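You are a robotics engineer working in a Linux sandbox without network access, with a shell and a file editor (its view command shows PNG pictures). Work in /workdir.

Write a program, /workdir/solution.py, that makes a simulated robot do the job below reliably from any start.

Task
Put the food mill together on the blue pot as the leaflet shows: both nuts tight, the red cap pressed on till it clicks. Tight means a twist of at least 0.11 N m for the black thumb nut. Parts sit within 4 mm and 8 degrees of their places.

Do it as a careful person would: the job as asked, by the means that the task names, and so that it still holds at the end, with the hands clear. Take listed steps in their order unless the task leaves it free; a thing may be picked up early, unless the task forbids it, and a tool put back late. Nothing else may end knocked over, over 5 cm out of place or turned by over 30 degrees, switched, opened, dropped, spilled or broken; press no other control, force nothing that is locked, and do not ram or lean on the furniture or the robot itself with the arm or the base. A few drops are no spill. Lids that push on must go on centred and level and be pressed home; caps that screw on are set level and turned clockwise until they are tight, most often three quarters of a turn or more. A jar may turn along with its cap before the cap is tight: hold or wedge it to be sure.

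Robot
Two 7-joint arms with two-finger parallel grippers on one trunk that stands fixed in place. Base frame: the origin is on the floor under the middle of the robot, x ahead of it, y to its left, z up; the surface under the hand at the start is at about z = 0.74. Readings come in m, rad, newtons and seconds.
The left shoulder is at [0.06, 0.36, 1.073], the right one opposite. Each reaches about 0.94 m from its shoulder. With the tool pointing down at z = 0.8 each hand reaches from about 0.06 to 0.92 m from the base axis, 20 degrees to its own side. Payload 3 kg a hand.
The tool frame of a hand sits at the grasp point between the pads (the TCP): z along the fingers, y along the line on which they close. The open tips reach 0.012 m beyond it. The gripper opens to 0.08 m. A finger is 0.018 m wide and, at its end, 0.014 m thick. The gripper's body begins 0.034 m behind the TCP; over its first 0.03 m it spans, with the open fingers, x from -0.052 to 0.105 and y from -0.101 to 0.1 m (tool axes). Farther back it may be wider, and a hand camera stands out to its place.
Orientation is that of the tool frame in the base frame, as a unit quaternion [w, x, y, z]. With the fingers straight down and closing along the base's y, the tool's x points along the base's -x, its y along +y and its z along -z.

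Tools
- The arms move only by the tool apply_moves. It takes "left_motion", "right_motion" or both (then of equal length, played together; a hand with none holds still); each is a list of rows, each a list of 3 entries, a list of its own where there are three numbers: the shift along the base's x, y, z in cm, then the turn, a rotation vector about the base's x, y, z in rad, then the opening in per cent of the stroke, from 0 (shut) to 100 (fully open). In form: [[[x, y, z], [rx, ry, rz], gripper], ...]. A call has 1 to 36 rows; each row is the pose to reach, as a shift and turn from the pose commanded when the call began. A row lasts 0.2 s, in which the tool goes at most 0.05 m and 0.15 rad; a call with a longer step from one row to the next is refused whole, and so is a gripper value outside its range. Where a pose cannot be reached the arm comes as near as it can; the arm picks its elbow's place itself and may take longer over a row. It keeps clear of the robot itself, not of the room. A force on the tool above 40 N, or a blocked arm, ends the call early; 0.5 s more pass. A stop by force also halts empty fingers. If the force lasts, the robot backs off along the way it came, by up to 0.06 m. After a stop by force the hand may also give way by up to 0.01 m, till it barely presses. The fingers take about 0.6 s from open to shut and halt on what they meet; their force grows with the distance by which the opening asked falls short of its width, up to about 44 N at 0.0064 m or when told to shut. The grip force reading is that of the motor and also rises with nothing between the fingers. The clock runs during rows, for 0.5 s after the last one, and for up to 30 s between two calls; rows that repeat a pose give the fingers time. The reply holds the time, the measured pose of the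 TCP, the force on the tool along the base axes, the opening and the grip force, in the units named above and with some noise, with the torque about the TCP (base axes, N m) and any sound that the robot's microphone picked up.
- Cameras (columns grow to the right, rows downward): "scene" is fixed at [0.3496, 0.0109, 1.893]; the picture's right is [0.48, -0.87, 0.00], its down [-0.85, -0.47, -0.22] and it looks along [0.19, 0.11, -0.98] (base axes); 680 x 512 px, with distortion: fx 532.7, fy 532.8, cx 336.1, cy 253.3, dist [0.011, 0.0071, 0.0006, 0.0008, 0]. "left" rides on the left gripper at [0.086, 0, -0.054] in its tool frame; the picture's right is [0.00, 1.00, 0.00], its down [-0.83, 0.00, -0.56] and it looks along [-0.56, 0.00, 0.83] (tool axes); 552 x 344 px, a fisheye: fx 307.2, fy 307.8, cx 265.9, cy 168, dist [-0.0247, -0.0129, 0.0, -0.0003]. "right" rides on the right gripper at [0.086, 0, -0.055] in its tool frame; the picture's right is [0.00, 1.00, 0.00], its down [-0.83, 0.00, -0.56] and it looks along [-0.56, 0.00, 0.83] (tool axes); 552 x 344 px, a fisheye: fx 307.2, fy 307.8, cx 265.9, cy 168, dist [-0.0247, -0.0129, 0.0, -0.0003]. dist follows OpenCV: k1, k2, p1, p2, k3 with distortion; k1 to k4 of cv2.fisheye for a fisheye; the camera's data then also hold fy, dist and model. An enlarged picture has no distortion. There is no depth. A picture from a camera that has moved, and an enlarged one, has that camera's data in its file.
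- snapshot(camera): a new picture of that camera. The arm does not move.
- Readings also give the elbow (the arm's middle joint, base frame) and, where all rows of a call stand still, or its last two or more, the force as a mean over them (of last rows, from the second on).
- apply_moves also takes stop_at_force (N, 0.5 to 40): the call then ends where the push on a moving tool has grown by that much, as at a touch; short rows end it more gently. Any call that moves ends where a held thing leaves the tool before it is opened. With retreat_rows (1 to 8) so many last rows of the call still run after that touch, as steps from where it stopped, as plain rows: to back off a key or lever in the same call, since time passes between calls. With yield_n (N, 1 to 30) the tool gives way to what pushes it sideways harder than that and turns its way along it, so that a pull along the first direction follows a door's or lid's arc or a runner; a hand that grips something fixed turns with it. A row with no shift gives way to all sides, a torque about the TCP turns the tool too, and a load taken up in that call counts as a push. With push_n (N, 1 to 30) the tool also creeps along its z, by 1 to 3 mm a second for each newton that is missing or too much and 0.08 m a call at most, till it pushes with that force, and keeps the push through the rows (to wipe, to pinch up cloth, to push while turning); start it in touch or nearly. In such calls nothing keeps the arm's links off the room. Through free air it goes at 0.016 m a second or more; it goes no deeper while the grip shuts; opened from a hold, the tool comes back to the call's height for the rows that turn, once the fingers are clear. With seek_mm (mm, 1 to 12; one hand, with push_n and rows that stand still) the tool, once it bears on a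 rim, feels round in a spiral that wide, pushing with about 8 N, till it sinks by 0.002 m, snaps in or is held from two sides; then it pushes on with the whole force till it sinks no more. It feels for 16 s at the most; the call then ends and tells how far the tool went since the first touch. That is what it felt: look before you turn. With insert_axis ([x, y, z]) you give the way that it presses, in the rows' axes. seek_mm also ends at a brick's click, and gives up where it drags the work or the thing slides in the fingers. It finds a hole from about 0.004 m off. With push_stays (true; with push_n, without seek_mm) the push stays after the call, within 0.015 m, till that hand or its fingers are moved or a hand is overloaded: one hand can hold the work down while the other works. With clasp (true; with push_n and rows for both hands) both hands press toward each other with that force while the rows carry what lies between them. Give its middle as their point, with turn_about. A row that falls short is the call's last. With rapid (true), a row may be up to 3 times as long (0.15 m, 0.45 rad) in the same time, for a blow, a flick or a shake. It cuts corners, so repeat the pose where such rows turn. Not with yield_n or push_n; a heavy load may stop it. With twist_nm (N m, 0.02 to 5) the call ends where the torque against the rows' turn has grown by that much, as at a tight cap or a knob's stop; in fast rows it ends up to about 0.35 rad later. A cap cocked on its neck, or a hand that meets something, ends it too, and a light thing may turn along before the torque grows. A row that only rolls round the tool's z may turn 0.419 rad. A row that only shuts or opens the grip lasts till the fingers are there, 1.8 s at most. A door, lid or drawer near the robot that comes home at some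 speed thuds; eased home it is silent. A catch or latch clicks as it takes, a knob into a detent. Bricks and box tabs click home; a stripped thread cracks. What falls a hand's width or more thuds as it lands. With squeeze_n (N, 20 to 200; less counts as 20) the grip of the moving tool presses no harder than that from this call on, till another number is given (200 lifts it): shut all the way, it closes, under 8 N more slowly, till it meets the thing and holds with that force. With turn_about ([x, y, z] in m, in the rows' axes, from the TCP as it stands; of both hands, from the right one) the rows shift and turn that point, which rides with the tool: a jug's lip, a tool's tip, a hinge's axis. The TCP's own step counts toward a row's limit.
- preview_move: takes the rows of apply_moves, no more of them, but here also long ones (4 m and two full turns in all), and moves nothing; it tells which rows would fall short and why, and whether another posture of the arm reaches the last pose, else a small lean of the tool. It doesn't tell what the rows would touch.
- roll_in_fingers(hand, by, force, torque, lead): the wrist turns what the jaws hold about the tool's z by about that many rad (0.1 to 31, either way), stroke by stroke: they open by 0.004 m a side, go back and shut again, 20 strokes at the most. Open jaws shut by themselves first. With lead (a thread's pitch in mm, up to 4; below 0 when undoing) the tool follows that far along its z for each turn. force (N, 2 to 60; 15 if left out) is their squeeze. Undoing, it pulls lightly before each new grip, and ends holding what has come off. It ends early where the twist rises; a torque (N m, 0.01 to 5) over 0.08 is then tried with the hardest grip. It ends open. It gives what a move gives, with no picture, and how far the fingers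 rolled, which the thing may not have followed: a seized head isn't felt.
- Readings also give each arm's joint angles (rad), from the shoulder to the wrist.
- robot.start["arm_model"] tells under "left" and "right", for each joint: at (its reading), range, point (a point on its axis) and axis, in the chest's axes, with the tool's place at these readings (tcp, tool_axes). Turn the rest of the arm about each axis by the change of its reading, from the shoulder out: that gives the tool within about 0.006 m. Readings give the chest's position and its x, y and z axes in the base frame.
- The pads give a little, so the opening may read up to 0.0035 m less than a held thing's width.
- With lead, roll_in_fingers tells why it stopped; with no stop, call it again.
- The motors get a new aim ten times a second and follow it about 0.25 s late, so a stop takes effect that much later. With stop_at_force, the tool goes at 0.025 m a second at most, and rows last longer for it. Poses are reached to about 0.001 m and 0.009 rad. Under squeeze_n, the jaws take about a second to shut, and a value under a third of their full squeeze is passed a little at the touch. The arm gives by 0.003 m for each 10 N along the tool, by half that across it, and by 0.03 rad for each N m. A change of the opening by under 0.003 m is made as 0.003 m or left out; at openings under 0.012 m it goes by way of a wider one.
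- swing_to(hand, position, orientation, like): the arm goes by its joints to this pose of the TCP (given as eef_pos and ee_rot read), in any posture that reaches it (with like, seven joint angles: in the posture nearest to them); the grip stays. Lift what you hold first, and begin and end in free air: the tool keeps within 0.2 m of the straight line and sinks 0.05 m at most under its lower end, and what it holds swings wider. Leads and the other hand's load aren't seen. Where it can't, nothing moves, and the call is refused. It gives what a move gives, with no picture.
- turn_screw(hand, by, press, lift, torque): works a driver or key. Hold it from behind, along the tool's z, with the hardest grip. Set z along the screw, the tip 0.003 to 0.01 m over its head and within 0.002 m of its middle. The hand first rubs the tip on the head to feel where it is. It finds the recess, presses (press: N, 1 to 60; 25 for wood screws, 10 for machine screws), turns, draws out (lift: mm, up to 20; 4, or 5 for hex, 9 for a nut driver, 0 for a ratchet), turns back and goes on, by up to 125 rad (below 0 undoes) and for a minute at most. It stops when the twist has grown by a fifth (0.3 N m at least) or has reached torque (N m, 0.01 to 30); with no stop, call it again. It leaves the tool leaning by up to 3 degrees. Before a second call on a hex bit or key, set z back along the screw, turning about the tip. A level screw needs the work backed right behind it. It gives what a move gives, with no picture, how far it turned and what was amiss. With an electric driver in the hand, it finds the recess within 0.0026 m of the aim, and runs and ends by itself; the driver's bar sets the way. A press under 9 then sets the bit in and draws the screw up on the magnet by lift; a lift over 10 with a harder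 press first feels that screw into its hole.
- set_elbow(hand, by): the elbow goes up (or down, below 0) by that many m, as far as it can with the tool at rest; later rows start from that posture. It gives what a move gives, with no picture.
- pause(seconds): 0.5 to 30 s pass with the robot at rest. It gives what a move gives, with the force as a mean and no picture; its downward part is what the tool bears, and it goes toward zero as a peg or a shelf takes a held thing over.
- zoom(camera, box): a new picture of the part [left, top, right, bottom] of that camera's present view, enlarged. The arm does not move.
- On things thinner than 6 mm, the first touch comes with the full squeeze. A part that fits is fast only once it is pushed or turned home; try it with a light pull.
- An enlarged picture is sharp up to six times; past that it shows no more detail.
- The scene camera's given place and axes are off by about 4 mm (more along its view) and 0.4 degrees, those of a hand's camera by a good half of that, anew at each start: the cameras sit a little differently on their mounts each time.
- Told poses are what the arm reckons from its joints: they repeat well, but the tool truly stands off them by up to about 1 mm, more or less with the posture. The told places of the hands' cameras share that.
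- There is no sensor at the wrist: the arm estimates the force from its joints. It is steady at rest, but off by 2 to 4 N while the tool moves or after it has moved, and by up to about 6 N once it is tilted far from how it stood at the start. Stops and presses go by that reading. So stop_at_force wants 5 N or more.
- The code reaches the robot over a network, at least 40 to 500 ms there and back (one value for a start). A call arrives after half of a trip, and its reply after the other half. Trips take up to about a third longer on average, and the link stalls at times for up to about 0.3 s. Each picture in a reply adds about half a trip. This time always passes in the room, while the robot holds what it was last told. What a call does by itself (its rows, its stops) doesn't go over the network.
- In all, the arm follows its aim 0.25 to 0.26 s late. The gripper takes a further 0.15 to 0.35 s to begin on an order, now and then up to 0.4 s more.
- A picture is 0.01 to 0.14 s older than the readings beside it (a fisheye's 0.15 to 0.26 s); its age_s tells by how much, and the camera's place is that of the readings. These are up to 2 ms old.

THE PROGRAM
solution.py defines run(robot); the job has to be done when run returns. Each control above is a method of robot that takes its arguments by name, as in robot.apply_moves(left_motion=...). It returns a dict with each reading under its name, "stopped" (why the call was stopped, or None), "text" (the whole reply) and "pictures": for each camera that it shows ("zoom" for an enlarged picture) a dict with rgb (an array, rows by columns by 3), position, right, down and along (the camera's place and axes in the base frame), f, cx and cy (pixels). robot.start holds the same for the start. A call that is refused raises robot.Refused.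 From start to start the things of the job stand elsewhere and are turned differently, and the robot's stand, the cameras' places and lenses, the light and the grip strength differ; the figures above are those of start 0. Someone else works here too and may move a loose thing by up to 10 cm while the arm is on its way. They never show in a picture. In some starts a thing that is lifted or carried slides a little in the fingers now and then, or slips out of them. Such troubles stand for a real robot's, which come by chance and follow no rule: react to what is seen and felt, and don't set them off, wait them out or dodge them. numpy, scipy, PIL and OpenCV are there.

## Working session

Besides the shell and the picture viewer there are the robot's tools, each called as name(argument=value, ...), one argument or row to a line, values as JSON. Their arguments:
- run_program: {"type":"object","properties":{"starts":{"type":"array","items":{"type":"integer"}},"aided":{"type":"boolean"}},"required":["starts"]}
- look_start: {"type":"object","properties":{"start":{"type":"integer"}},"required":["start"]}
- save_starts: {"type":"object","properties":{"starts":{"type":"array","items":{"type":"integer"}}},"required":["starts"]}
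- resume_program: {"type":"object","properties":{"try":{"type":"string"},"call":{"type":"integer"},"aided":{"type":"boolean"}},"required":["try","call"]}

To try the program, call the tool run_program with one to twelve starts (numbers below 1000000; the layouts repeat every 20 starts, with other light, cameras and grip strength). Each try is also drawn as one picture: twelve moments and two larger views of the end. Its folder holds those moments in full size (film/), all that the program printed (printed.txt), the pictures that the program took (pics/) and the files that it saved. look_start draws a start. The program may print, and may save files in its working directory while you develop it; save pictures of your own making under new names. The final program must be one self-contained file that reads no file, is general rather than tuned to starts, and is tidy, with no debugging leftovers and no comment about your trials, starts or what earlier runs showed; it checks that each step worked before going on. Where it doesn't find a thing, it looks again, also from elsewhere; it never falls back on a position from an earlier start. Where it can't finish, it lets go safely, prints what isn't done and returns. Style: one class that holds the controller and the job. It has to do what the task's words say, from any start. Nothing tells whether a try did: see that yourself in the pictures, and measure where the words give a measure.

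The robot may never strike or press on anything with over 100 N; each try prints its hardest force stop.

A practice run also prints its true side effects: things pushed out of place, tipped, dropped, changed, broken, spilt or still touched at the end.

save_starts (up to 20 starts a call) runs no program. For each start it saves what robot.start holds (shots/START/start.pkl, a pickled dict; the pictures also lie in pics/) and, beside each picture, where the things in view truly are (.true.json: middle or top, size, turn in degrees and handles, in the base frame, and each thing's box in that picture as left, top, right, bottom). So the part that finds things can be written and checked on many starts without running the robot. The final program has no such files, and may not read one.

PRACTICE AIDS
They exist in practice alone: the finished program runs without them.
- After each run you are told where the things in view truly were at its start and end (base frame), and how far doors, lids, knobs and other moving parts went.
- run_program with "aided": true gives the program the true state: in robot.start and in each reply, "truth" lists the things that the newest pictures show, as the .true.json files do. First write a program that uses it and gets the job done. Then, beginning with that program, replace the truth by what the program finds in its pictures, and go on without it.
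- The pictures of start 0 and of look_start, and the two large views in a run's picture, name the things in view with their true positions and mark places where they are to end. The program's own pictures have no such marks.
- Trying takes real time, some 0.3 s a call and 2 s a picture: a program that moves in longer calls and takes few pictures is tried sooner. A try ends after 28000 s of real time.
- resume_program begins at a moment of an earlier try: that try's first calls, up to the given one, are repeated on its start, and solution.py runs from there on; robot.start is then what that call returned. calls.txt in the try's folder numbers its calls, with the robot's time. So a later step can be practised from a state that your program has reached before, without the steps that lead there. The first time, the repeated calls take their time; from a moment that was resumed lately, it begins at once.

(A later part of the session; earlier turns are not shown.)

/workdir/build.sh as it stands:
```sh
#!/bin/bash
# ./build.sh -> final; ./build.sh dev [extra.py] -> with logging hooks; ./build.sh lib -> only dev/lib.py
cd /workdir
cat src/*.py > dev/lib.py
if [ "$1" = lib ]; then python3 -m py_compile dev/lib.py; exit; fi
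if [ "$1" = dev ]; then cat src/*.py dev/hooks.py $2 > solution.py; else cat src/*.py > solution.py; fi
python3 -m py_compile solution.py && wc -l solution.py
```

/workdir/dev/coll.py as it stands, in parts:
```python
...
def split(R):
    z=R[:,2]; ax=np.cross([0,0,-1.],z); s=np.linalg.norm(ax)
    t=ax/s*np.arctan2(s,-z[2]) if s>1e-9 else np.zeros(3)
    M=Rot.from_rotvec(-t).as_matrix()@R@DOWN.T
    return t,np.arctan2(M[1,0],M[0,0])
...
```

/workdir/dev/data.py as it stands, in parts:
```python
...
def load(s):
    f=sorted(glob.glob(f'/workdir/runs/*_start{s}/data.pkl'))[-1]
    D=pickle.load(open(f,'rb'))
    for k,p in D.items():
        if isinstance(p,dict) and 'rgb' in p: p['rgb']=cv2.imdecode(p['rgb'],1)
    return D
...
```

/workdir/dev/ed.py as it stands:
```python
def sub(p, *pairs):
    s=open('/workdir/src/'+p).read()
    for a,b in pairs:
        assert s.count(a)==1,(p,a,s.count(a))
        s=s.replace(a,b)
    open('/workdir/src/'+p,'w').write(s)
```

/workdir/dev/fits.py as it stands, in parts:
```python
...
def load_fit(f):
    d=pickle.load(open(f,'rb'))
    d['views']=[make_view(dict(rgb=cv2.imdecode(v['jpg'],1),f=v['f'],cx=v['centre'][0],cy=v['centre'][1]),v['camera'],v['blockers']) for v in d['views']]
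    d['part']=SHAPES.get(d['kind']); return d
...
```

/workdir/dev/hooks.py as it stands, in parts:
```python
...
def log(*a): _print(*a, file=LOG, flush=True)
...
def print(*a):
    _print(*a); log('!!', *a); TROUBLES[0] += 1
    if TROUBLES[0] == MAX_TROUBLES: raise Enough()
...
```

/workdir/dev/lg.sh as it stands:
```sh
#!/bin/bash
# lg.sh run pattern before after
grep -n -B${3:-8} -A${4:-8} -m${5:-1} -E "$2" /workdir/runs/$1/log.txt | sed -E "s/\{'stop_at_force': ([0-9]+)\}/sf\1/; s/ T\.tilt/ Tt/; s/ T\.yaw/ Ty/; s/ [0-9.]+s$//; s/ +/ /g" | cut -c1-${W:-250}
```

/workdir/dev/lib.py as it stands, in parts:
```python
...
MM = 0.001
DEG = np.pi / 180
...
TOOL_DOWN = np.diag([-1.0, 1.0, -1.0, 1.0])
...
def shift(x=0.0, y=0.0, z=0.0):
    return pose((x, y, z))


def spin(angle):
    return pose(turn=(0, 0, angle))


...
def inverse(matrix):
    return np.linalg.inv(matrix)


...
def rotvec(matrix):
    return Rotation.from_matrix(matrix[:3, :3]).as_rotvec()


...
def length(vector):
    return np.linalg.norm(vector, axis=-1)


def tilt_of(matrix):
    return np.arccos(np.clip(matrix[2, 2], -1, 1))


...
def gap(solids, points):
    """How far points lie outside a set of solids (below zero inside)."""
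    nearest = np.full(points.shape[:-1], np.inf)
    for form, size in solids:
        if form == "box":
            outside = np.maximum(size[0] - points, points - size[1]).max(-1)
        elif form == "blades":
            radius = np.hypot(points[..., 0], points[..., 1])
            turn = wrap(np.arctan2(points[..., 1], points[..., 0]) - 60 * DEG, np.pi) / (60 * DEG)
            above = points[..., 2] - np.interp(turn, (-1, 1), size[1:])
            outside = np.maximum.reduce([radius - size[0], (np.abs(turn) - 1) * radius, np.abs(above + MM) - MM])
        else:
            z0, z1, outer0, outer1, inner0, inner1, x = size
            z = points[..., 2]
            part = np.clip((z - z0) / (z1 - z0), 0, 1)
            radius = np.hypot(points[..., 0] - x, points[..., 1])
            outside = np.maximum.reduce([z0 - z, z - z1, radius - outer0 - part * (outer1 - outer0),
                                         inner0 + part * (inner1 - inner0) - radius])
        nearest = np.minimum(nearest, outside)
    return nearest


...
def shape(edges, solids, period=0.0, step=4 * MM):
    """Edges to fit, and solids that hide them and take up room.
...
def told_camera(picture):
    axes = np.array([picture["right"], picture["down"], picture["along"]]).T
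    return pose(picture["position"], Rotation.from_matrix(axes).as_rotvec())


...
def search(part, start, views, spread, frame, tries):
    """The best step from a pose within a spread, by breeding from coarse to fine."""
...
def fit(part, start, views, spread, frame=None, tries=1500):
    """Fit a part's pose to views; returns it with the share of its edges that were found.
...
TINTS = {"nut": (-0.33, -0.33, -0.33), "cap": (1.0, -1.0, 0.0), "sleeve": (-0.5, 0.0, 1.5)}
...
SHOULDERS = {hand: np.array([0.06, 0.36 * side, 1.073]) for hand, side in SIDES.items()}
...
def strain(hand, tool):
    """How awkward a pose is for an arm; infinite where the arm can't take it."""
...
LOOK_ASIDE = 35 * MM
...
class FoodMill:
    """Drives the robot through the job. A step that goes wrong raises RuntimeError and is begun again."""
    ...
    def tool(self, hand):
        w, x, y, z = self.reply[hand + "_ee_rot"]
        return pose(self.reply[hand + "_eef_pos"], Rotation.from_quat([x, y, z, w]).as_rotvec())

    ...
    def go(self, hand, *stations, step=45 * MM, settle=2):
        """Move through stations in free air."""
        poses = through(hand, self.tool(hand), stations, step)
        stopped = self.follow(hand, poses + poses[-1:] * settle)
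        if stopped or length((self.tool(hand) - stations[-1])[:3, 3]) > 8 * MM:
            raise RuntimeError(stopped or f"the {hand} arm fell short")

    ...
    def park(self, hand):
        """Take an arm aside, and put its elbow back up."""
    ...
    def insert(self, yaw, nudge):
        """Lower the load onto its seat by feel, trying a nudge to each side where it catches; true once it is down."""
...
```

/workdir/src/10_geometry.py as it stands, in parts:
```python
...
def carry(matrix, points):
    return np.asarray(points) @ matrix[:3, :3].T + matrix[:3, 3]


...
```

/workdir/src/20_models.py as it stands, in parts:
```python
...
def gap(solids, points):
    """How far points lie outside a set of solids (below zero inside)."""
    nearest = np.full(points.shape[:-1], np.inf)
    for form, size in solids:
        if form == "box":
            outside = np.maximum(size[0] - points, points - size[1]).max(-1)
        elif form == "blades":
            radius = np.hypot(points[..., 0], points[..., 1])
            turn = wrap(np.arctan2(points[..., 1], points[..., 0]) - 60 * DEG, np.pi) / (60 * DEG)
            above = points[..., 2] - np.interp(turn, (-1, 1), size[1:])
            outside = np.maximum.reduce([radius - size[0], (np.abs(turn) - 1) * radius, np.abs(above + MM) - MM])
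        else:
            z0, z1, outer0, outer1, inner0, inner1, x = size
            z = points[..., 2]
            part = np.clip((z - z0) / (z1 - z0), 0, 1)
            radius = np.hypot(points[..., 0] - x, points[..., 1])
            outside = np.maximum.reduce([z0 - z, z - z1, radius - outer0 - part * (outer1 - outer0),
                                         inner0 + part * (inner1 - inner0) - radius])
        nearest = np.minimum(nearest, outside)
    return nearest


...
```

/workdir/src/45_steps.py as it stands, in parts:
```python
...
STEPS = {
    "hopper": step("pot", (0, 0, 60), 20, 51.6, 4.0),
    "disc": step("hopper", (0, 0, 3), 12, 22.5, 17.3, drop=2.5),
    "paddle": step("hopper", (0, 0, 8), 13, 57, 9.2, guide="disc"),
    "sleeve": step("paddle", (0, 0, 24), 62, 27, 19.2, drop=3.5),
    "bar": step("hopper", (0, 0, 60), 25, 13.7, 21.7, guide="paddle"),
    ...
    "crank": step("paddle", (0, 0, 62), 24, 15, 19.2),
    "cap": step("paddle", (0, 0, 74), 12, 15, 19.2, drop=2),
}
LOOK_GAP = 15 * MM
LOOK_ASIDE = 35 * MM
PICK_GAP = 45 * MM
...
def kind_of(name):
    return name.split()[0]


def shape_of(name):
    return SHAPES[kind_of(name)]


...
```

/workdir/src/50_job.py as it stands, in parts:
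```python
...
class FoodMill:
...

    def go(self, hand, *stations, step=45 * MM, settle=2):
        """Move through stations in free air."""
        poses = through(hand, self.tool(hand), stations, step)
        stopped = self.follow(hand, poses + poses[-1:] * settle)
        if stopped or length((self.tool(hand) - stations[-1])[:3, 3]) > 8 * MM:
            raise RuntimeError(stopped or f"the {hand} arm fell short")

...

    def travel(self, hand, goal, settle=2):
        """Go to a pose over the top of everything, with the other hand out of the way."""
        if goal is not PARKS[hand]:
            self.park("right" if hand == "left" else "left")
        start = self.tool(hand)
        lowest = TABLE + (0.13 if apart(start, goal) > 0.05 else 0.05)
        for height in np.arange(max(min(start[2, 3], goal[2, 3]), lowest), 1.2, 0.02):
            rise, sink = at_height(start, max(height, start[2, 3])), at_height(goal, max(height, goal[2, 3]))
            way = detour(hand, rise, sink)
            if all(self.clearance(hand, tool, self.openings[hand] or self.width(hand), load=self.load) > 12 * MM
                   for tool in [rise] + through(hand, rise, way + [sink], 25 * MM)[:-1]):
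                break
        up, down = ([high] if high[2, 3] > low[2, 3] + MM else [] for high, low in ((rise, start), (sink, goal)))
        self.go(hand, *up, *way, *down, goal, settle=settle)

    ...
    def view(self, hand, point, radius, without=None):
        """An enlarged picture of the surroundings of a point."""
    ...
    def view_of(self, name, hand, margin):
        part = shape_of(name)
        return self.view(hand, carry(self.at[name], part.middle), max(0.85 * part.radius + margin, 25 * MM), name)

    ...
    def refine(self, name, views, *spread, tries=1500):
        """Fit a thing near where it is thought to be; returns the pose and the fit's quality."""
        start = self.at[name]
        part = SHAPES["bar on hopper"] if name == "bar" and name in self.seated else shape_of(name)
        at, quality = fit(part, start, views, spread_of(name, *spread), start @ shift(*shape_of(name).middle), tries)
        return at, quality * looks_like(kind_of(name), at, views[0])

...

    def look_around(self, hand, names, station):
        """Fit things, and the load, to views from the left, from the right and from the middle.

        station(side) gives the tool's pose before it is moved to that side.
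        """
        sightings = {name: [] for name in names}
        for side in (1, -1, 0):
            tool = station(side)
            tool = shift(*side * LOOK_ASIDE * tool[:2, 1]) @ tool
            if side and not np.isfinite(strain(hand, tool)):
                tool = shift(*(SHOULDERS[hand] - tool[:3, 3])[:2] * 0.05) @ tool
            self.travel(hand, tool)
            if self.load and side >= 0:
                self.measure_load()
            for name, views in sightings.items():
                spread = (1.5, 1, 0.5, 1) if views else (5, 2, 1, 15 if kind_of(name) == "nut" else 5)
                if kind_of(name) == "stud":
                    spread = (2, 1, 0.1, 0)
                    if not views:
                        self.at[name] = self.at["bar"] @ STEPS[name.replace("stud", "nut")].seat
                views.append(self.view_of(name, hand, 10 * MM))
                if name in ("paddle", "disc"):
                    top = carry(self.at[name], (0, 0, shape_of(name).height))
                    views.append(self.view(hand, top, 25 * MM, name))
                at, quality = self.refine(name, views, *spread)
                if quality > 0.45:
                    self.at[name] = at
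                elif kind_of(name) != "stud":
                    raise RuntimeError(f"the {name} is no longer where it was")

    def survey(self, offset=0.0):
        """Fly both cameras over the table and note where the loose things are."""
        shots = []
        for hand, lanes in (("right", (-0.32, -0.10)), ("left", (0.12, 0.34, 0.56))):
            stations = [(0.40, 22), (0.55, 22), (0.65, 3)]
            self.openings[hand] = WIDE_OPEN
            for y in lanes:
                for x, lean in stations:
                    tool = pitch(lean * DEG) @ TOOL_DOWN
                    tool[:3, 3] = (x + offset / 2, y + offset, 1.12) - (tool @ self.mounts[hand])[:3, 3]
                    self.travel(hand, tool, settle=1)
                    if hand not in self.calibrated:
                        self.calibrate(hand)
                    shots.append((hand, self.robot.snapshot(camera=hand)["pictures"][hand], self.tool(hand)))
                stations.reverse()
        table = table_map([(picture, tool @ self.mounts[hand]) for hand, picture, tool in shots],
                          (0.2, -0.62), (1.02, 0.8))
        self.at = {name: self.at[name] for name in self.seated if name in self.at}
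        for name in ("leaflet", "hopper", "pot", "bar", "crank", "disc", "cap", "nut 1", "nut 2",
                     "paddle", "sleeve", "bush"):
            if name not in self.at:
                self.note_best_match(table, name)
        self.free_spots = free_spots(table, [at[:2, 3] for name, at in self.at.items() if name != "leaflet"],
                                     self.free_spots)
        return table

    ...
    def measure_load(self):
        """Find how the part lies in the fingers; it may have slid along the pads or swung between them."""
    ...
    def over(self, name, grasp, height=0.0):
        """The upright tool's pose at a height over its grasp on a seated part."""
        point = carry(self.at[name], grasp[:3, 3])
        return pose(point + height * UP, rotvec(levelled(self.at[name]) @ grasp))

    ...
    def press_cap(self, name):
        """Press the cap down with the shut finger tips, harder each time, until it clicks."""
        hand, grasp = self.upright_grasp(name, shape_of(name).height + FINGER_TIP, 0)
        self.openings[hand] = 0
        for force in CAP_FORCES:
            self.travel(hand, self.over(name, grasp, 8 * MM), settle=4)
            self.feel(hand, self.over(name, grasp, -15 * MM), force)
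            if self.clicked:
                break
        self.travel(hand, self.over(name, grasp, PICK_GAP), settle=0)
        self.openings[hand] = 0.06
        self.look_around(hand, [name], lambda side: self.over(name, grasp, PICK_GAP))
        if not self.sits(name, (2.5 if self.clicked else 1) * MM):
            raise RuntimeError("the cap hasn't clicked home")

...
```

View /workdir/pics/m.png

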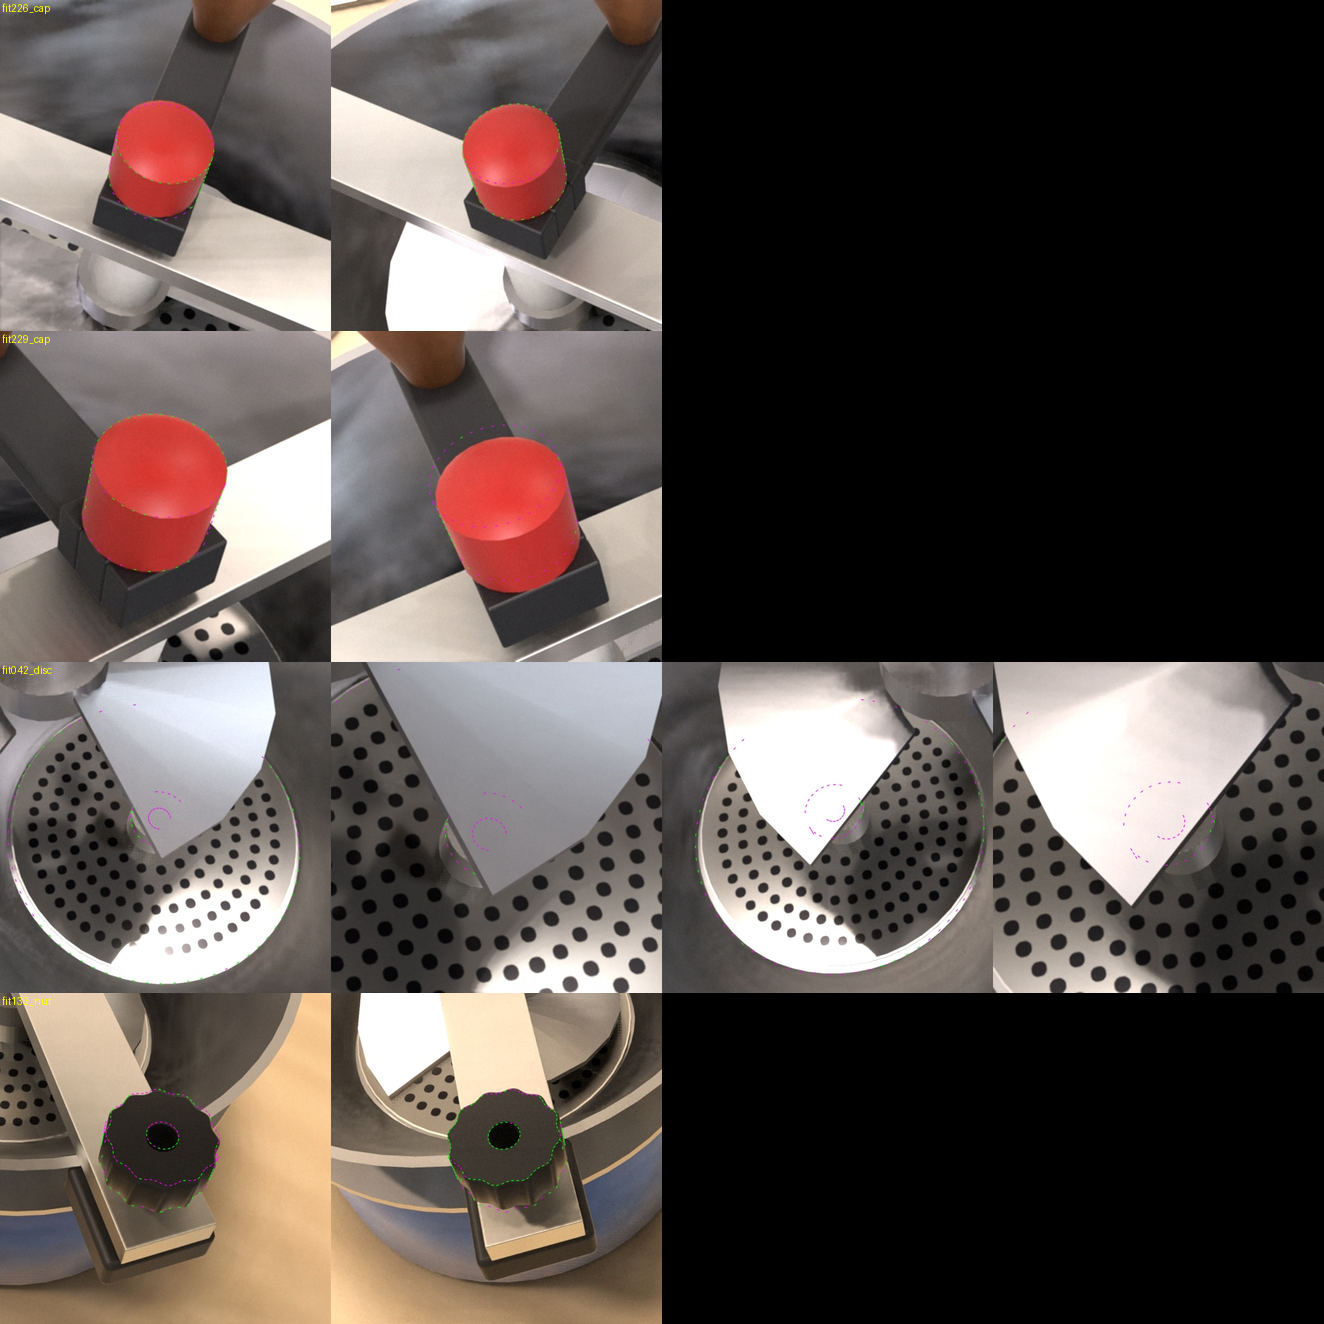

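```bash
cd /workdir && ls runs/026_start31/pics | tail -12; sed -n '555,566p' runs/026_start31/calls.txt | cut -c1-200; cat > /tmp/a.py <<'EOF'
import sys,json; sys.path.insert(0,'/workdir/dev')
from fits import *
np.set_printoptions(precision=2)
for n in (226,229,236):
  try: d=load_fit(glob.glob(f'runs/026_start31/fit{n}_*.pkl')[0])
  except IndexError: continue
  for v in d['views']:
    at,q=fit(d['part'],d['at'],[v],[3*MM]*3+[3*DEG,3*DEG,0]); print(n,v.camera[:3,3]*1000,np.degrees(rotvec(v.camera)),at[:3,3]*1000,round(q,2),round(tilt_of(at)/DEG,1))
EOF
python3 /tmp/a.py
```

```text
622_zoom.json
622_zoom.png
624_zoom.json
624_zoom.png
626_zoom.json
626_zoom.png
632_zoom.json
632_zoom.png
634_zoom.json
634_zoom.png
636_zoom.json
636_zoom.png
555 1163.8 s zoom
556 1165.3 s apply_moves
557 1165.3 s zoom
558 1169.0 s apply_moves
559 1172.8 s apply_moves
560 1173.8 s apply_moves
561 1175.0 s apply_moves
562 1175.1 s zoom
563 1176.6 s apply_moves
564 1176.7 s zoom
565 1179.4 s apply_moves
566 1179.5 s zoom
226 [ 669.54  308.99 1053.99] [113.84  99.42  30.82] [751.41 261.85 884.84] 0.98 1.7
226 [ 659.82  241.21 1054.08] [114.72  99.14  30.26] [750.9  261.46 883.99] 0.97 2.1
229 [ 741.06  354.4  1015.79] [141.66  37.79  11.51] [752.14 262.01 885.4 ] 0.95 1.8
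229 [ 679.25  319.54 1016.64] [141.74  37.83  11.41] [750.8  262.57 883.88] 0.97 1.9
```

```bash
cd /workdir && cat > /tmp/a.py <<'EOF'
import sys,json; sys.path.insert(0,'/workdir/dev')
from fits import *
np.set_printoptions(precision=2)
J=[(f,json.load(open(f))) for f in sorted(glob.glob('runs/026_start31/pics/*zoom.json'))]
print(J[-1][1])
for n in (226,229,231,233,234,235):
  g=glob.glob(f'runs/026_start31/fit{n}_*.pkl')
  if not g: continue
  d=pickle.load(open(g[0],'rb'))
  for v in d['views']:
    for f,j in J[-16:]:
        if abs(j['f']-v['f'])<.5 and abs(j['cx']-v['centre'][0])<.5 and length(j['position']-v['camera'][:3,3])<.01:
            c=told_camera(j); print(n,f[-13:],(inverse(v['camera'])@c)[:3,3]*1000,np.degrees(rotvec(inverse(v['camera'])@c)),j.get('age_s'))
EOF
python3 /tmp/a.py; tail -12 runs/026_start31/log.txt | cut -c1-200
```

```text
{'position': [0.7098, 0.3354, 1.0145], 'right': [0.8676, 0.4973, 0.0032], 'down': [0.4096, -0.7183, 0.5624], 'along': [0.282, -0.4867, -0.8269], 'f': 1643.0, 'cx': 283.8, 'cy': 250.8, 'age_s': 0.209}
226 609_zoom.json [-0.56  0.71  2.06] [0.01 0.01 0.12] 0.201
226 611_zoom.json [-0.35  0.83  2.09] [-0.07  0.05  0.05] 0.21
229 616_zoom.json [-0.03  0.66  2.49] [ 0.06 -0.09  0.  ] 0.21
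229 618_zoom.json [0.21 1.13 2.14] [ 0.   -0.01  0.07] 0.215
229 634_zoom.json [-0.49  0.76  2.38] [-0.12  0.17 -0.05] 0.203
231 624_zoom.json [-0.71  0.48  2.21] [-0.05  0.05 -0.03] 0.203
231 626_zoom.json [-0.31  0.89  2.23] [-0.08 -0.01  0.04] 0.199
233 632_zoom.json [-0.04  1.31  2.31] [0.04 0.07 0.08] 0.188
234 632_zoom.json [-0.04  1.31  2.31] [0.04 0.07 0.08] 0.188
234 618_zoom.json [0.84 1.41 1.67] [ 0.1  -0.2   0.25] 0.215
234 634_zoom.json [0.13 1.04 1.91] [-0.02 -0.02  0.13] 0.203
235 632_zoom.json [-0.04  1.31  2.31] [0.04 0.07 0.08] 0.188
235 618_zoom.json [0.84 1.41 1.67] [ 0.1  -0.2   0.25] 0.215
235 634_zoom.json [0.13 1.04 1.91] [-0.02 -0.02  0.13] 0.203
235 636_zoom.json [0.09 0.73 2.22] [-0.08  0.06  0.07] 0.209
find_mill #564 t=1176.6 cpu=117
  fit230 #568 bar on hopper q=0.80 at [749.1 260.7 859.3] moved [-0.5 -0.2 -0.7] tilt 0.8 yaw 58.1  0.5s
install #568 t=1180.9 cpu=118 cap J [[0.072, 0.614, 0.134], [-0.913, -0.435, 0.175]]
  fit231 #572 cap q=0.71 at [751.1 261.8 883.6] moved [-0.2 -0.  -1.9] tilt 2.1 yaw -0.0 err [-0.5 -1.2 -0.4] T.tilt 1 T.yaw -158.0 0.3s
  fit232 #572 cap q=0.72 at [751.  261.8 883.8] moved [-0.3 -0.  -1.7] tilt 2.0 yaw -0.0 err [-0.7 -1.3 -0.2] T.tilt 1 T.yaw -158.0 0.3s
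press_cap #572 t=1184.7 cpu=118 cap
    #574 t=1192.4 l [751.7 262.5 914.4] w 0.0 F [-1.5, 0.8, 3.4] M [-0.1, -0.14, 0.34] {'stop_at_force': 14} STOP stopped in row 16 (left hand): the force on the tool changed by as much as was a
  fit233 #577 cap q=0.95 at [751.8 261.8 884.7] moved [0.6 0.  1.1] tilt 1.2 yaw -0.0 err [-0.1 -1.2  0.7] T.tilt 1 T.yaw -158.0 0.1s
  fit234 #579 cap q=0.59 at [751.7 261.8 883.5] moved [-0.  -0.  -1.2] tilt 1.2 yaw -0.0 err [-0.1 -1.2 -0.5] T.tilt 1 T.yaw -158.0 0.2s
  fit235 #581 cap q=0.51 at [751.7 261.8 883.4] moved [ 0. -0. -0.] tilt 1.2 yaw -0.0 err [-0.1 -1.2 -0.6] T.tilt 1 T.yaw -158.0 0.2s
!! the food mill is together
!! end t=1201.5 calls=582 cpu=119 real=1485
```

```bash
cd /workdir && cat > /tmp/x.py <<'EOF'
def dev_main(spy):
    m=FoodMill(spy); h='left'; m.park('right')
    for x,y,yaw in ((.752,.262,30),(.6,.1,-20)):
      T=shift(x,y,.96)@spin(yaw*DEG)@TOOL_DOWN
      m.go(h,T)
      for step,side in ((45,1),(45,-1),(45,0),(15,1),(15,-1)):
        G=shift(*side*LOOK_ASIDE*T[:2,1])@T
        m.go(h,G,step=step*MM,settle=0); t0=m.reply['t']; rows=[(0,(m.tool(h)-G)[:3,3]*1000,None)]; ims=[]
        for k in range(7):
            r=spy.zoom(camera=h,box=[200,60,320,180]); m.reply=r; p=r['pictures']['zoom']
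            ims.append(p['rgb'].mean(2).astype(np.float32)); rows.append((r['t']-t0,(m.tool(h)-G)[:3,3]*1000,p.get('age_s')))
            if k>=3: spy.pause(seconds=0.5)
        log('move',x,step,side,p['f'])
        w=cv2.createHanningWindow(ims[0].shape[::-1],cv2.CV_32F)
        for i,(t,e,age) in enumerate(rows):
            log('  ',round(t,2),e,age,np.array(cv2.phaseCorrelate(cv2.GaussianBlur(ims[i-1],(0,0),1),cv2.GaussianBlur(ims[-1],(0,0),1),w)[0]) if i else '')
EOF
./build.sh dev /tmp/x.py
```

```text
1562 solution.py
```

run_program(
  starts=[31],
  aided=true,
)

```text
start 31: the program ran to its end; ended at 6 s after 4 calls; force stops 0; side effects: none; picture: runs/027_start31/film.png
truly, at the start (base frame, m): blue enamel pot middle [0.749, 0.263, 0.78], turned -141.0 degrees; mill hopper middle [0.699, 0.545, 0.788], turned -89.0 degrees; sieve disc middle [0.79, -0.262, 0.754], turned -26.0 degrees; mill paddle middle [0.811, 0.051, 0.787], turned -60.0 degrees; spacer sleeve middle [0.702, 0.119, 0.754], turned -56.0 degrees; cross bar middle [0.557, 0.517, 0.752], turned 82.0 degrees; mill crank middle [0.704, -0.098, 0.771], turned 93.0 degrees; black thumb nut middle [0.587, 0.06, 0.752], turned 179.0 degrees; black thumb nut middle [0.534, 0.142, 0.748], turned 46.0 degrees; red spindle cap middle [0.616, -0.21, 0.757], turned -157.0 degrees; hopper board middle [0.654, 0.544, 0.744], turned -89.0 degrees; paddle board middle [0.714, -0.098, 0.752], turned -93.0 degrees
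truly, at the end (base frame, m): blue enamel pot middle [0.749, 0.263, 0.78], turned -141.0 degrees; mill hopper middle [0.699, 0.545, 0.788], turned -89.0 degrees; sieve disc middle [0.79, -0.262, 0.754], turned -26.0 degrees; mill paddle middle [0.811, 0.051, 0.787], turned -60.0 degrees; spacer sleeve middle [0.702, 0.119, 0.754], turned -56.0 degrees; cross bar middle [0.557, 0.517, 0.752], turned 82.0 degrees; mill crank middle [0.704, -0.098, 0.771], turned 93.0 degrees; black thumb nut middle [0.587, 0.06, 0.752], turned 179.0 degrees; black thumb nut middle [0.534, 0.142, 0.748], turned 46.0 degrees; red spindle cap middle [0.616, -0.21, 0.757], turned -157.0 degrees; food mill leaflet middle [1.041, 0.233, 0.873], turned -83.0 degrees; hopper board middle [0.654, 0.544, 0.744], turned -89.0 degrees; paddle board middle [0.714, -0.098, 0.752], turned -93.0 degrees
Traceback (most recent call last):
  File "solution.py", line 1538, in run
    dev_main(spy)
    ~~~~~~~~^^^^^
  File "solution.py", line 1557, in dev_main
    ims.append(p['rgb'].mean(2).astype(np.float32)); rows.append((r['t']-t0,(m.tool(h)-G)[:3,3]*1000,p.get('age_s')))
                                                                  ~^^^^^
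KeyError: 't'

end t=5.7 calls=4 cpu=0 real=5
```

```bash
cd /workdir && grep -v '#' runs/027_start31/log.txt | cut -c1-120
```

```text
!! Traceback (most recent call last):
  File "solution.py", line 1538, in run
    dev_main(spy)
    ~~~~~~~~^^^^^
  File "solution.py", line 1557, in dev_main
    ims.append(p['rgb'].mean(2).astype(np.float32)); rows.append((r['t']-t0,(m.tool(h)-G)[:3,3]*1000,p.get('age_s')))
                                                                  ~^^^^^
KeyError: 't'

!! end t=5.7 calls=4 cpu=0 real=5
```

```bash
cd /workdir && cat > /tmp/x.py <<'EOF'
def dev_main(spy):
    m=FoodMill(spy); h='left'; m.park('right')
    for x,y,yaw in ((.752,.262,30),(.6,.1,-20)):
      T=shift(x,y,.96)@spin(yaw*DEG)@TOOL_DOWN
      m.go(h,T)
      for step,side in ((45,1),(45,-1),(45,0),(15,1),(15,-1)):
        G=shift(*side*LOOK_ASIDE*T[:2,1])@T
        m.go(h,G,step=step*MM,settle=0); first=m.tool(h); rows=[]; ims=[]
        for k in range(7):
            r=spy.zoom(camera=h,box=[200,60,320,180]); p=r['pictures']['zoom']
            ims.append(p['rgb'].mean(2).astype(np.float32)); rows.append(np.array(p['position'])*1000)
            if k>=3: m.reply=spy.pause(seconds=0.5)
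        log('move',x,step,side,p['f'],'first-last',(first-m.tool(h))[:3,3]*1000,'last-goal',(m.tool(h)-G)[:3,3]*1000)
        w=cv2.createHanningWindow(ims[0].shape[::-1],cv2.CV_32F)
        log('   cam',*[(e-rows[-1]) for e in rows[:-1]])
        log('   pix',*[np.array(cv2.phaseCorrelate(cv2.GaussianBlur(im,(0,0),1),cv2.GaussianBlur(ims[-1],(0,0),1),w)[0]) for im in ims[:-1]])
EOF
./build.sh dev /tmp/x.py
```

```text
1562 solution.py
```

run_program(
  starts=[31],
  aided=true,
)

```text
start 31: the program ran to its end; ended at 69 s after 123 calls; force stops 0; side effects: none; picture: runs/028_start31/film.png
truly, at the start (base frame, m): blue enamel pot middle [0.749, 0.263, 0.78], turned -141.0 degrees; mill hopper middle [0.699, 0.545, 0.788], turned -89.0 degrees; sieve disc middle [0.79, -0.262, 0.754], turned -26.0 degrees; mill paddle middle [0.811, 0.051, 0.787], turned -60.0 degrees; spacer sleeve middle [0.702, 0.119, 0.754], turned -56.0 degrees; cross bar middle [0.557, 0.517, 0.752], turned 82.0 degrees; mill crank middle [0.704, -0.098, 0.771], turned 93.0 degrees; black thumb nut middle [0.587, 0.06, 0.752], turned 179.0 degrees; black thumb nut middle [0.534, 0.142, 0.748], turned 46.0 degrees; red spindle cap middle [0.616, -0.21, 0.757], turned -157.0 degrees; hopper board middle [0.654, 0.544, 0.744], turned -89.0 degrees; paddle board middle [0.714, -0.098, 0.752], turned -93.0 degrees
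truly, at the end (base frame, m): blue enamel pot middle [0.749, 0.263, 0.78], turned -141.0 degrees; mill hopper middle [0.699, 0.545, 0.788], turned -89.0 degrees; sieve disc middle [0.79, -0.262, 0.754], turned -26.0 degrees; mill paddle middle [0.811, 0.051, 0.787], turned -60.0 degrees; spacer sleeve middle [0.702, 0.119, 0.754], turned -56.0 degrees; cross bar middle [0.557, 0.517, 0.752], turned 82.0 degrees; mill crank middle [0.704, -0.098, 0.771], turned 93.0 degrees; black thumb nut middle [0.587, 0.06, 0.752], turned 179.0 degrees; black thumb nut middle [0.534, 0.142, 0.748], turned 46.0 degrees; red spindle cap middle [0.616, -0.21, 0.757], turned -157.0 degrees; paddle board middle [0.714, -0.098, 0.752], turned -93.0 degrees
end t=69.1 calls=123 cpu=2 real=108
```

```bash
cd /workdir && grep -v '#' runs/028_start31/log.txt | sed -E 's/ +/ /g' | cut -c1-150; sed -n 4,16p runs/028_start31/calls.txt
```

```text
move 0.752 45 1 1328.5 first-last [-0.2 -0.1 0. ] last-goal [ 0.3 -0.4 -0.1]
 cam [-0.3 0.3 0.2] [-0.1 0.5 0.2] [-0.1 0.2 -0.1] [0. 0.1 0. ] [0. 0. 0.] [0.1 0. 0. ]
 pix [0.9 1.3] [-3. -0.7] [1.1 1.6] [1.2 0.7] [-0. 0.1] [0.1 0.1]
move 0.752 45 -1 1328.5 first-last [0. 0.1 0.4] last-goal [-0.4 0.3 0.2]
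 cam [ 0.1 -0.1 0.1] [-0.1 -0.2 -0.1] [-0.1 -0.1 0.1] [ 0.1 -0.2 0.2] [0. 0. 0.] [0. 0. 0.]
 pix [-1.6 -1.7] [-0.6 1.8] [1.2 0.2] [ 1.2 -1.2] [-0. 0.] [ 0.1 -0.1]
move 0.752 45 0 1328.5 first-last [-0.1 0.3 -0.1] last-goal [ 0. 0.2 -0.3]
 cam [ 0. 0.2 -0.3] [-0.1 0. -0.1] [0. 0.1 0. ] [0. 0.1 0. ] [ 0. 0. -0.1] [0. 0. 0.]
 pix [-5.9 -2.2] [-0. 0.6] [ 0. -0.1] [-0. 0.6] [-0. -0.1] [-0. 0.3]
move 0.752 15 1 1328.5 first-last [-0.1 0.3 -0.1] last-goal [-0.4 -0.5 -0.2]
 cam [-0.1 0.3 0.1] [0. 0.2 0.1] [0. 0.1 0. ] [0. 0. 0.] [0.1 0. 0. ] [0.1 0. 0. ]
 pix [ 1.1 -1.8] [ 0.2 -0. ] [0.4 0.9] [0.2 0.4] [-0. 0.] [-0.1 -0. ]
move 0.752 15 -1 1328.5 first-last [0.1 0. 0.3] last-goal [0.2 0.6 0.5]
 cam [0.1 0. 0.1] [-0.1 0. 0.1] [0. 0.1 0.2] [0.1 0. 0.2] [0. 0. 0.] [0. 0. 0.]
 pix [-0.3 -0.2] [0.4 0.8] [ 0.5 -0.3] [ 0.7 -0. ] [ 0.1 -0.2] [-0. -0.1]
move 0.6 45 1 1328.5 first-last [0.3 0.5 0.3] last-goal [ 0.4 0. -0.2]
 cam [0.2 0.4 0.2] [0.1 0.1 0.1] [0. 0.1 0. ] [0. 0. 0.] [0. 0. 0.] [0. 0. 0.]
 pix [-3.7 3.8] [1.7 2.1] [0.3 1.7] [0.1 0.7] [-0. -0.] [-0. 0.]
move 0.6 45 -1 1328.5 first-last [-0.1 0.1 -0.2] last-goal [-0.3 0.1 -0.2]
 cam [-0.2 -0.6 0.1] [-0.2 -0.9 0.3] [-0.1 -0.4 0.2] [ 0. -0.2 0. ] [0. 0. 0.] [0. 0. 0.]
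 pix [0.7 3.1] [ 2.2 -1.3] [-0.4 0. ] [-2.3 0.7] [-0.1 0. ] [-0. -0.]
move 0.6 45 0 1328.5 first-last [-0.1 -0.4 1.1] last-goal [ 0.3 0.2 -0.2]
 cam [0.3 0.9 0.9] [0.4 0.8 0.7] [ 0. 0. -0.1] [ 0.1 0.1 -0.1] [0. 0. 0.] [ 0. 0. -0.1]
 pix [ 0. -4.7] [-3.7 1.7] [2.1 1.7] [1.6 1.9] [-0. 0.1] [-0. -0.]
move 0.6 15 1 1328.5 first-last [0. 0.3 0. ] last-goal [ 0. -0.3 0.2]
 cam [0.1 0.2 0. ] [0.1 0.1 0. ] [0. 0. 0.] [0.1 0. 0. ] [0. 0. 0.] [0. 0. 0.]
 pix [2.1 0.2] [ 1. -0.1] [0.1 0.1] [0.2 0.2] [0. 0.] [0. 0.1]
move 0.6 15 -1 1328.5 first-last [ 0. -0.2 0.1] last-goal [0.3 0.3 0.1]
 cam [ 0. -0.3 0. ] [ 0. -0.2 0. ] [ 0. -0.1 0. ] [ 0. -0.1 0. ] [0. 0. 0.] [0. 0. 0.]
 pix [-1. 0.7] [0.1 0.3] [-0.4 0.2] [-0.3 0. ] [0. 0.] [0. 0.]
!! end t=69.1 calls=123 cpu=2 real=108
4 5.8 s zoom
5 5.9 s zoom
6 6.0 s zoom
7 6.1 s zoom
8 7.2 s pause
9 7.3 s zoom
10 8.4 s pause
11 8.5 s zoom
12 9.6 s pause
13 9.7 s zoom
14 10.8 s pause
15 11.8 s apply_moves
16 11.9 s zoom
```

```bash
cd /workdir && for r in runs/01[3-9]_start* runs/02[0-6]_start*; do [ -f $r/log.txt ] && n=$(grep -c 'left the tool' $r/log.txt) && echo "$r slips=$n picks=$(grep -c '^pick' $r/log.txt)"; done; grep -l 'no longer' runs/02[346]*/printed.txt | wc -l; W=200 dev/lg.sh 024_start13 "left the tool" 5 0 1;  W=200 dev/lg.sh 024_start18 "left the tool" 4 0 2; W=200 dev/lg.sh 024_start6 "left the tool" 4 0 2
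```

```text
runs/023_start11 slips=1 picks=12
runs/023_start3 slips=2 picks=11
runs/024_start13 slips=1 picks=13
runs/024_start18 slips=2 picks=11
runs/024_start6 slips=1 picks=12
runs/024_start9 slips=2 picks=15
12
133-plan_fitting #188 t=295.0 cpu=40 bar
134- -> left pitch/yaw at pick [0. 0. 0.] -95 goal 77
135-pick #188 t=295.0 cpu=40 bar left
136- fit71 #190 bar q=1.00 at [440.2 562.3 747.4] moved [-1.2 0.2 -0.3] tilt 0.3 yaw 84.9 err [ 0.3 -0.7 -0.6] Tt 0 Ty -95.0
137- #192 t=304.7 l [440.4 562.3 761.2] w 0.0376 F [-1.3, -0.7, 0.8] M [0.09, -0.09, -0.04] sf8 
138: #194 t=307.6 l [439.8 561.9 790.6] w 0.0 F [-0.9, 0.1, -0.5] M [-0.02, 0.06, 0.0] STOP stopped in row 4 (left hand): the held thing left the tool; the commanded pose i
80-pick #122 t=191.4 cpu=24 sleeve left
81- fit45 #126 sleeve q=0.96 at [ 458.8 -294.8 739.3] moved [-0. 0.6 -0.6] tilt 0.1 yaw 0.0 err [-0.2 0.2 -0.7] Tt 0 Ty -111.0
82- #128 t=208.0 l [ 457.1 -296.9 766.4] w 0.035 F [0.0, -1.8, 0.5] M [0.08, -0.06, 0.11] sf8 
83-line_up #130 t=211.0 cpu=24 0.785 J [[0.827, 1.103, 0.326], [-0.145, -0.501, -0.55]]
84: #131 t=213.3 l [ 574.9 -127.8 906.4] w 0.0 F [1.4, 0.7, -1.3] M [-0.03, -0.01, -0.06] heard: thud | STOP stopped in row 7 (left hand): the held thing left the tool; the commanded pose i | HEARD 't
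--
315-pick #398 t=998.1 cpu=81 crank right
316- fit193 #400 crank q=0.79 at [690.7 81.6 869.9] moved [ 0.4 0.8 -2.3] tilt 4.7 yaw 135.7 err [0.9 0. 0.4] Tt 6 Ty 135.0
317- #402 t=1007.9 r [690.1 82.8 884.6] w 0.035 F [-2.3, 0.7, 0.2] M [0.04, -0.21, -0.02] sf8 
318-line_up #404 t=1010.9 cpu=81 2.365 J [[-0.489, -0.438, -0.23], [0.546, 0.901, 0.14]]
319: #405 t=1012.2 r [666.7 54.8 938.2] w 0.0 F [-1.4, -0.1, 0.2] M [0.12, -0.18, 0.0] STOP stopped in row 4 (right hand): the held thing left the tool; the commanded pose 
33- -> right pitch/yaw at pick [0. 0. 0.] 60 goal 30
34-pick #72 t=110.7 cpu=15 disc right
35- fit18 #74 disc q=0.99 at [ 606.9 -228.4 747.9] moved [-0.4 -0.3 -0. ] tilt 0.4 yaw -0.0 err [-0.1 0.7 -0.1] Tt 0 Ty 152.0
36- #76 t=118.8 r [ 608.3 -226.4 769.8] w 0.033 F [-0.3, 1.6, 1.8] M [-0.39, 0.03, -0.1] sf8 
37: #78 t=121.8 r [ 607.8 -226.4 799.8] w 0.0 F [0.6, 1.6, -1.5] M [-0.19, -0.03, -0.14] STOP stopped in row 4 (right hand): the held thing left the tool; the commanded pose 
```

```bash
cd /workdir && cat > dev/slides.py <<'EOF'
import sys,glob,re,numpy as np
for f in sorted(glob.glob(f'/workdir/runs/{sys.argv[1]}_start*/log.txt')):
    L=open(f).read().split('\n'); out=[]
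    for i,l in enumerate(L):
        if l.startswith('line_up'):
            F=[k for k in L[i+1:i+4] if k.startswith('  fit')]
            if len(F)<3: continue
            k=max(F,key=lambda k:float(re.search(r'q=([\d.]+)',k)[1])); mv=np.array(re.search(r'moved \[([^\]]*)\]',k)[1].split(),float)
            if np.linalg.norm(mv)>1.8: out.append((k.split()[2],mv.tolist()))
    print(f.split('/')[-2],open(f).read().count('left the tool'),out)
EOF
python3 dev/slides.py '02[346]'
```

```text
023_start0 0 [('hopper', [-0.8, 2.4, 1.3])]
023_start10 0 [('hopper', [1.7, -1.7, 1.5])]
023_start11 1 [('hopper', [-1.8, 2.2, 1.2]), ('disc', [-0.4, -0.4, -2.3]), ('crank', [1.2, -0.8, -1.5]), ('crank', [-4.2, 2.4, 2.9])]
023_start2 0 []
023_start3 2 [('hopper', [1.7, -2.1, 1.7])]
023_start5 0 [('cap', [-1.2, 1.1, 1.1])]
023_start6 0 [('hopper', [0.8, -2.0, 1.9]), ('nut', [0.2, 0.2, -2.5])]
023_start7 0 [('hopper', [0.5, -2.5, 1.5]), ('bar', [0.7, 0.2, -2.4]), ('crank', [-1.2, 1.6, -1.0])]
023_start8 0 []
023_start9 0 []
024_start1 0 [('hopper', [-1.5, 2.2, 0.8])]
024_start12 0 []
024_start13 1 [('nut', [1.0, -0.6, -2.5])]
024_start14 0 [('hopper', [-1.8, -0.1, 1.6]), ('nut', [0.2, -1.6, -1.1]), ('cap', [-0.7, 0.8, -2.3])]
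024_start15 0 []
024_start16 0 [('hopper', [1.4, -2.1, 1.7])]
024_start17 0 []
024_start18 2 [('hopper', [-1.6, 1.9, 1.4]), ('bar', [0.5, -0.0, -2.0])]
024_start19 0 []
024_start4 0 [('hopper', [1.3, -1.6, 1.0])]
024_start6 1 [('hopper', [1.6, -2.4, 1.8]), ('nut', [-0.4, 0.6, -5.3]), ('nut', [0.4, 0.6, -1.8])]
024_start9 2 []
026_start13 0 []
026_start15 0 [('nut', [1.3, -0.9, -1.1])]
026_start16 0 [('hopper', [1.7, -2.2, 1.2])]
026_start17 0 []
026_start18 0 [('hopper', [-1.3, 2.4, 1.2]), ('bar', [-0.3, 0.5, -2.6])]
026_start19 0 []
026_start26 0 [('hopper', [1.1, -2.5, 0.9])]
026_start31 0 [('hopper', [-1.5, 2.1, 1.9])]
026_start34 0 [('hopper', [-1.9, 0.3, 1.2]), ('disc', [0.4, 2.0, -0.7])]
026_start4 0 [('hopper', [1.6, -2.3, 1.0])]
026_start8 0 []
026_start9 0 []
```

```bash
cd /workdir && python3 - <<'EOF'
import sys; sys.path.insert(0,'dev')
from ed import sub
sub('10_geometry.py',('np.abs(above + MM) - MM])','np.abs(above + 2 * MM) - 2 * MM])'))
sub('45_steps.py',('12, 15, 19.2, drop=2),','12, 15, 19.2, drop=4),'),
('''LOOK_GAP = 15 * MM
''','''STEADY_ROWS = 6
LOOK_GAP = 15 * MM
'''))
s=open('src/50_job.py').read()
a=s.index('    def look_around('); b=s.index('    def survey(')
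s=s[:a]+'''    def note_studs(self):
        for number in "12":
            self.at["stud " + number] = self.at["bar"] @ STEPS["nut " + number].seat

    def look_around(self, hand, names, station):
        """Fit things, and the load, to views from both sides, and again with one from the middle.

        station(side) gives the tool's pose before it is moved to that side.
        """
        sightings = {name: [] for name in names}
        for side in (1, -1, 0):
            tool = station(side)
            tool = shift(*side * LOOK_ASIDE * tool[:2, 1]) @ tool
            if side and not np.isfinite(strain(hand, tool)):
                tool = shift(*(SHOULDERS[hand] - tool[:3, 3])[:2] * 0.05) @ tool
            self.travel(hand, tool)
            if self.load and side >= 0:
                self.measure_load()
            for name, views in sightings.items():
                views.append(self.view_of(name, hand, 10 * MM))
                if name in ("paddle", "disc"):
                    top = carry(self.at[name], (0, 0, shape_of(name).height))
                    views.append(self.view(hand, top, 25 * MM, name))
                if side <= 0:
                    self.update(name, views, roughly=side < 0)
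                if name == "bar":
                    self.note_studs()

    def update(self, name, views, roughly):
        """Note a thing's pose anew. A stud that doesn't show well stays where the bar puts it."""
        kind = kind_of(name)
        spread = (5, 2, 4, 15) if kind in TINTS else (5, 2, 1, 5)
        spread = (2, 1, 0.1, 0) if kind == "stud" else spread if roughly else (1.5, 1, 0.5, 1)
        at, quality = self.refine(name, views, *spread, tries=3000 if roughly else 1500)
        if quality > 0.45:
            self.at[name] = at
        elif kind != "stud":
            raise RuntimeError(f"the {name} is no longer where it was")

'''+s[b:]
open('src/50_job.py','w').write(s)
sub('50_job.py',
('step=45 * MM, settle=2):','step=45 * MM, settle=STEADY_ROWS):'),
('def travel(self, hand, goal, settle=2):','def travel(self, hand, goal, settle=STEADY_ROWS):'),
('self.over(name, grasp, 8 * MM), settle=4)','self.over(name, grasp, 8 * MM))'),
('(2.5 if self.clicked else 1) * MM','(3.7 if self.clicked else 1) * MM'),
('''        """Move through stations in free air."""''','''        """Move through stations in free air, and stand for so many rows while the arm stops swaying."""'''),
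)
EOF
./build.sh lib; grep -n "settle" src/50_job.py
```

```text
51:    def go(self, hand, *stations, step=45 * MM, settle=2):
54:        stopped = self.follow(hand, poses + poses[-1:] * settle)
92:    def travel(self, hand, goal, settle=2):
105:        self.go(hand, *up, *way, *down, goal, settle=settle)
114:            self.travel(hand, PARKS[hand], settle=0)
285:                    self.travel(hand, tool, settle=1)
430:        self.go(hand, tool @ shift(z=-28 * MM), step=15 * MM, settle=1)
444:        self.go(hand, self.tool(hand) @ shift(z=-PICK_GAP), step=15 * MM, settle=0)
463:        self.go(hand, lifted, lifted @ shift(z=-PICK_GAP), step=10 * MM, settle=0)
492:        self.travel(hand, shift(z=BOARD + 12 * MM) @ tool, settle=0)
525:        self.go(hand, self.over_seat(yaw, spec.entry + LOOK_GAP), step=10 * MM, settle=0)
546:                    self.go(hand, shift(z=MM) @ self.tool(hand), settle=0)
622:            self.travel(hand, self.over(name, grasp, 8 * MM), settle=4)
626:        self.travel(hand, self.over(name, grasp, PICK_GAP), settle=0)Traceback (most recent call last):
  File "<stdin>", line 3, in <module>
  File "/workdir/dev/ed.py", line 4, in sub
    assert s.count(a)==1,(p,a,s.count(a))
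           ^^^^^^^^^^^^^
AssertionError: ('10_geometry.py', 'np.abs(above + MM) - MM])', 0)
```

```bash
cd /workdir && python3 - <<'EOF'
import sys; sys.path.insert(0,'dev')
from ed import sub
sub('20_models.py',('''            outside = np.maximum.reduce([radius - size[0], (np.abs(turn) - 1) * radius, np.abs(above + MM) - MM])
''','''            outside = np.maximum.reduce([radius - size[0], (np.abs(turn) - 1) * radius, above, -4 * MM - above])
'''))
sub('45_steps.py',('12, 15, 19.2, drop=2),','12, 15, 19.2, drop=4),'),
('''LOOK_GAP = 15 * MM
''','''STEADY_ROWS = 6
LOOK_GAP = 15 * MM
'''))
s=open('src/50_job.py').read()
a=s.index('    def look_around('); b=s.index('    def survey(')
s=s[:a]+'''    def note_studs(self):
        for number in "12":
            self.at["stud " + number] = self.at["bar"] @ STEPS["nut " + number].seat

    def update(self, name, views, roughly):
        """Note a thing's pose anew. A stud that doesn't show well stays where the bar puts it."""
        kind = kind_of(name)
        if kind == "stud":
            spread = (2, 1, 0.1, 0)
        elif roughly:
            spread = (5, 2, 4, 15) if kind in TINTS else (5, 2, 1, 5)
        else:
            spread = (1.5, 1, 0.5, 1)
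        at, quality = self.refine(name, views, *spread, tries=3000 if roughly else 1500)
        if quality > 0.45:
            self.at[name] = at
        elif kind != "stud":
            raise RuntimeError(f"the {name} is no longer where it was")

    def look_around(self, hand, names, station):
        """Fit things, and the load, to views from both sides, and again with one from the middle.

        station(side) gives the tool's pose before it is moved to that side.
        """
        sightings = {name: [] for name in names}
        for side in (1, -1, 0):
            tool = station(side)
            tool = shift(*side * LOOK_ASIDE * tool[:2, 1]) @ tool
            if side and not np.isfinite(strain(hand, tool)):
                tool = shift(*(SHOULDERS[hand] - tool[:3, 3])[:2] * 0.05) @ tool
            self.travel(hand, tool)
            if self.load and side >= 0:
                self.measure_load()
            for name, views in sightings.items():
                views.append(self.view_of(name, hand, 10 * MM))
                if name in ("paddle", "disc"):
                    top = carry(self.at[name], (0, 0, shape_of(name).height))
                    views.append(self.view(hand, top, 25 * MM, name))
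                if side <= 0:
                    self.update(name, views, roughly=side < 0)
                if name == "bar":
                    self.note_studs()

'''+s[b:]
open('src/50_job.py','w').write(s)
sub('50_job.py',
('step=45 * MM, settle=2):','step=45 * MM, settle=STEADY_ROWS):'),
('def travel(self, hand, goal, settle=2):','def travel(self, hand, goal, settle=STEADY_ROWS):'),
('self.over(name, grasp, 8 * MM), settle=4)','self.over(name, grasp, 8 * MM))'),
('(2.5 if self.clicked else 1) * MM','(3.7 if self.clicked else 1) * MM'),
('''        """Move through stations in free air."""''','''        """Move through stations in free air, and stand for so many rows while the arm stops swaying."""'''),
)
EOF
./build.sh lib
```

```text
(no output)
```

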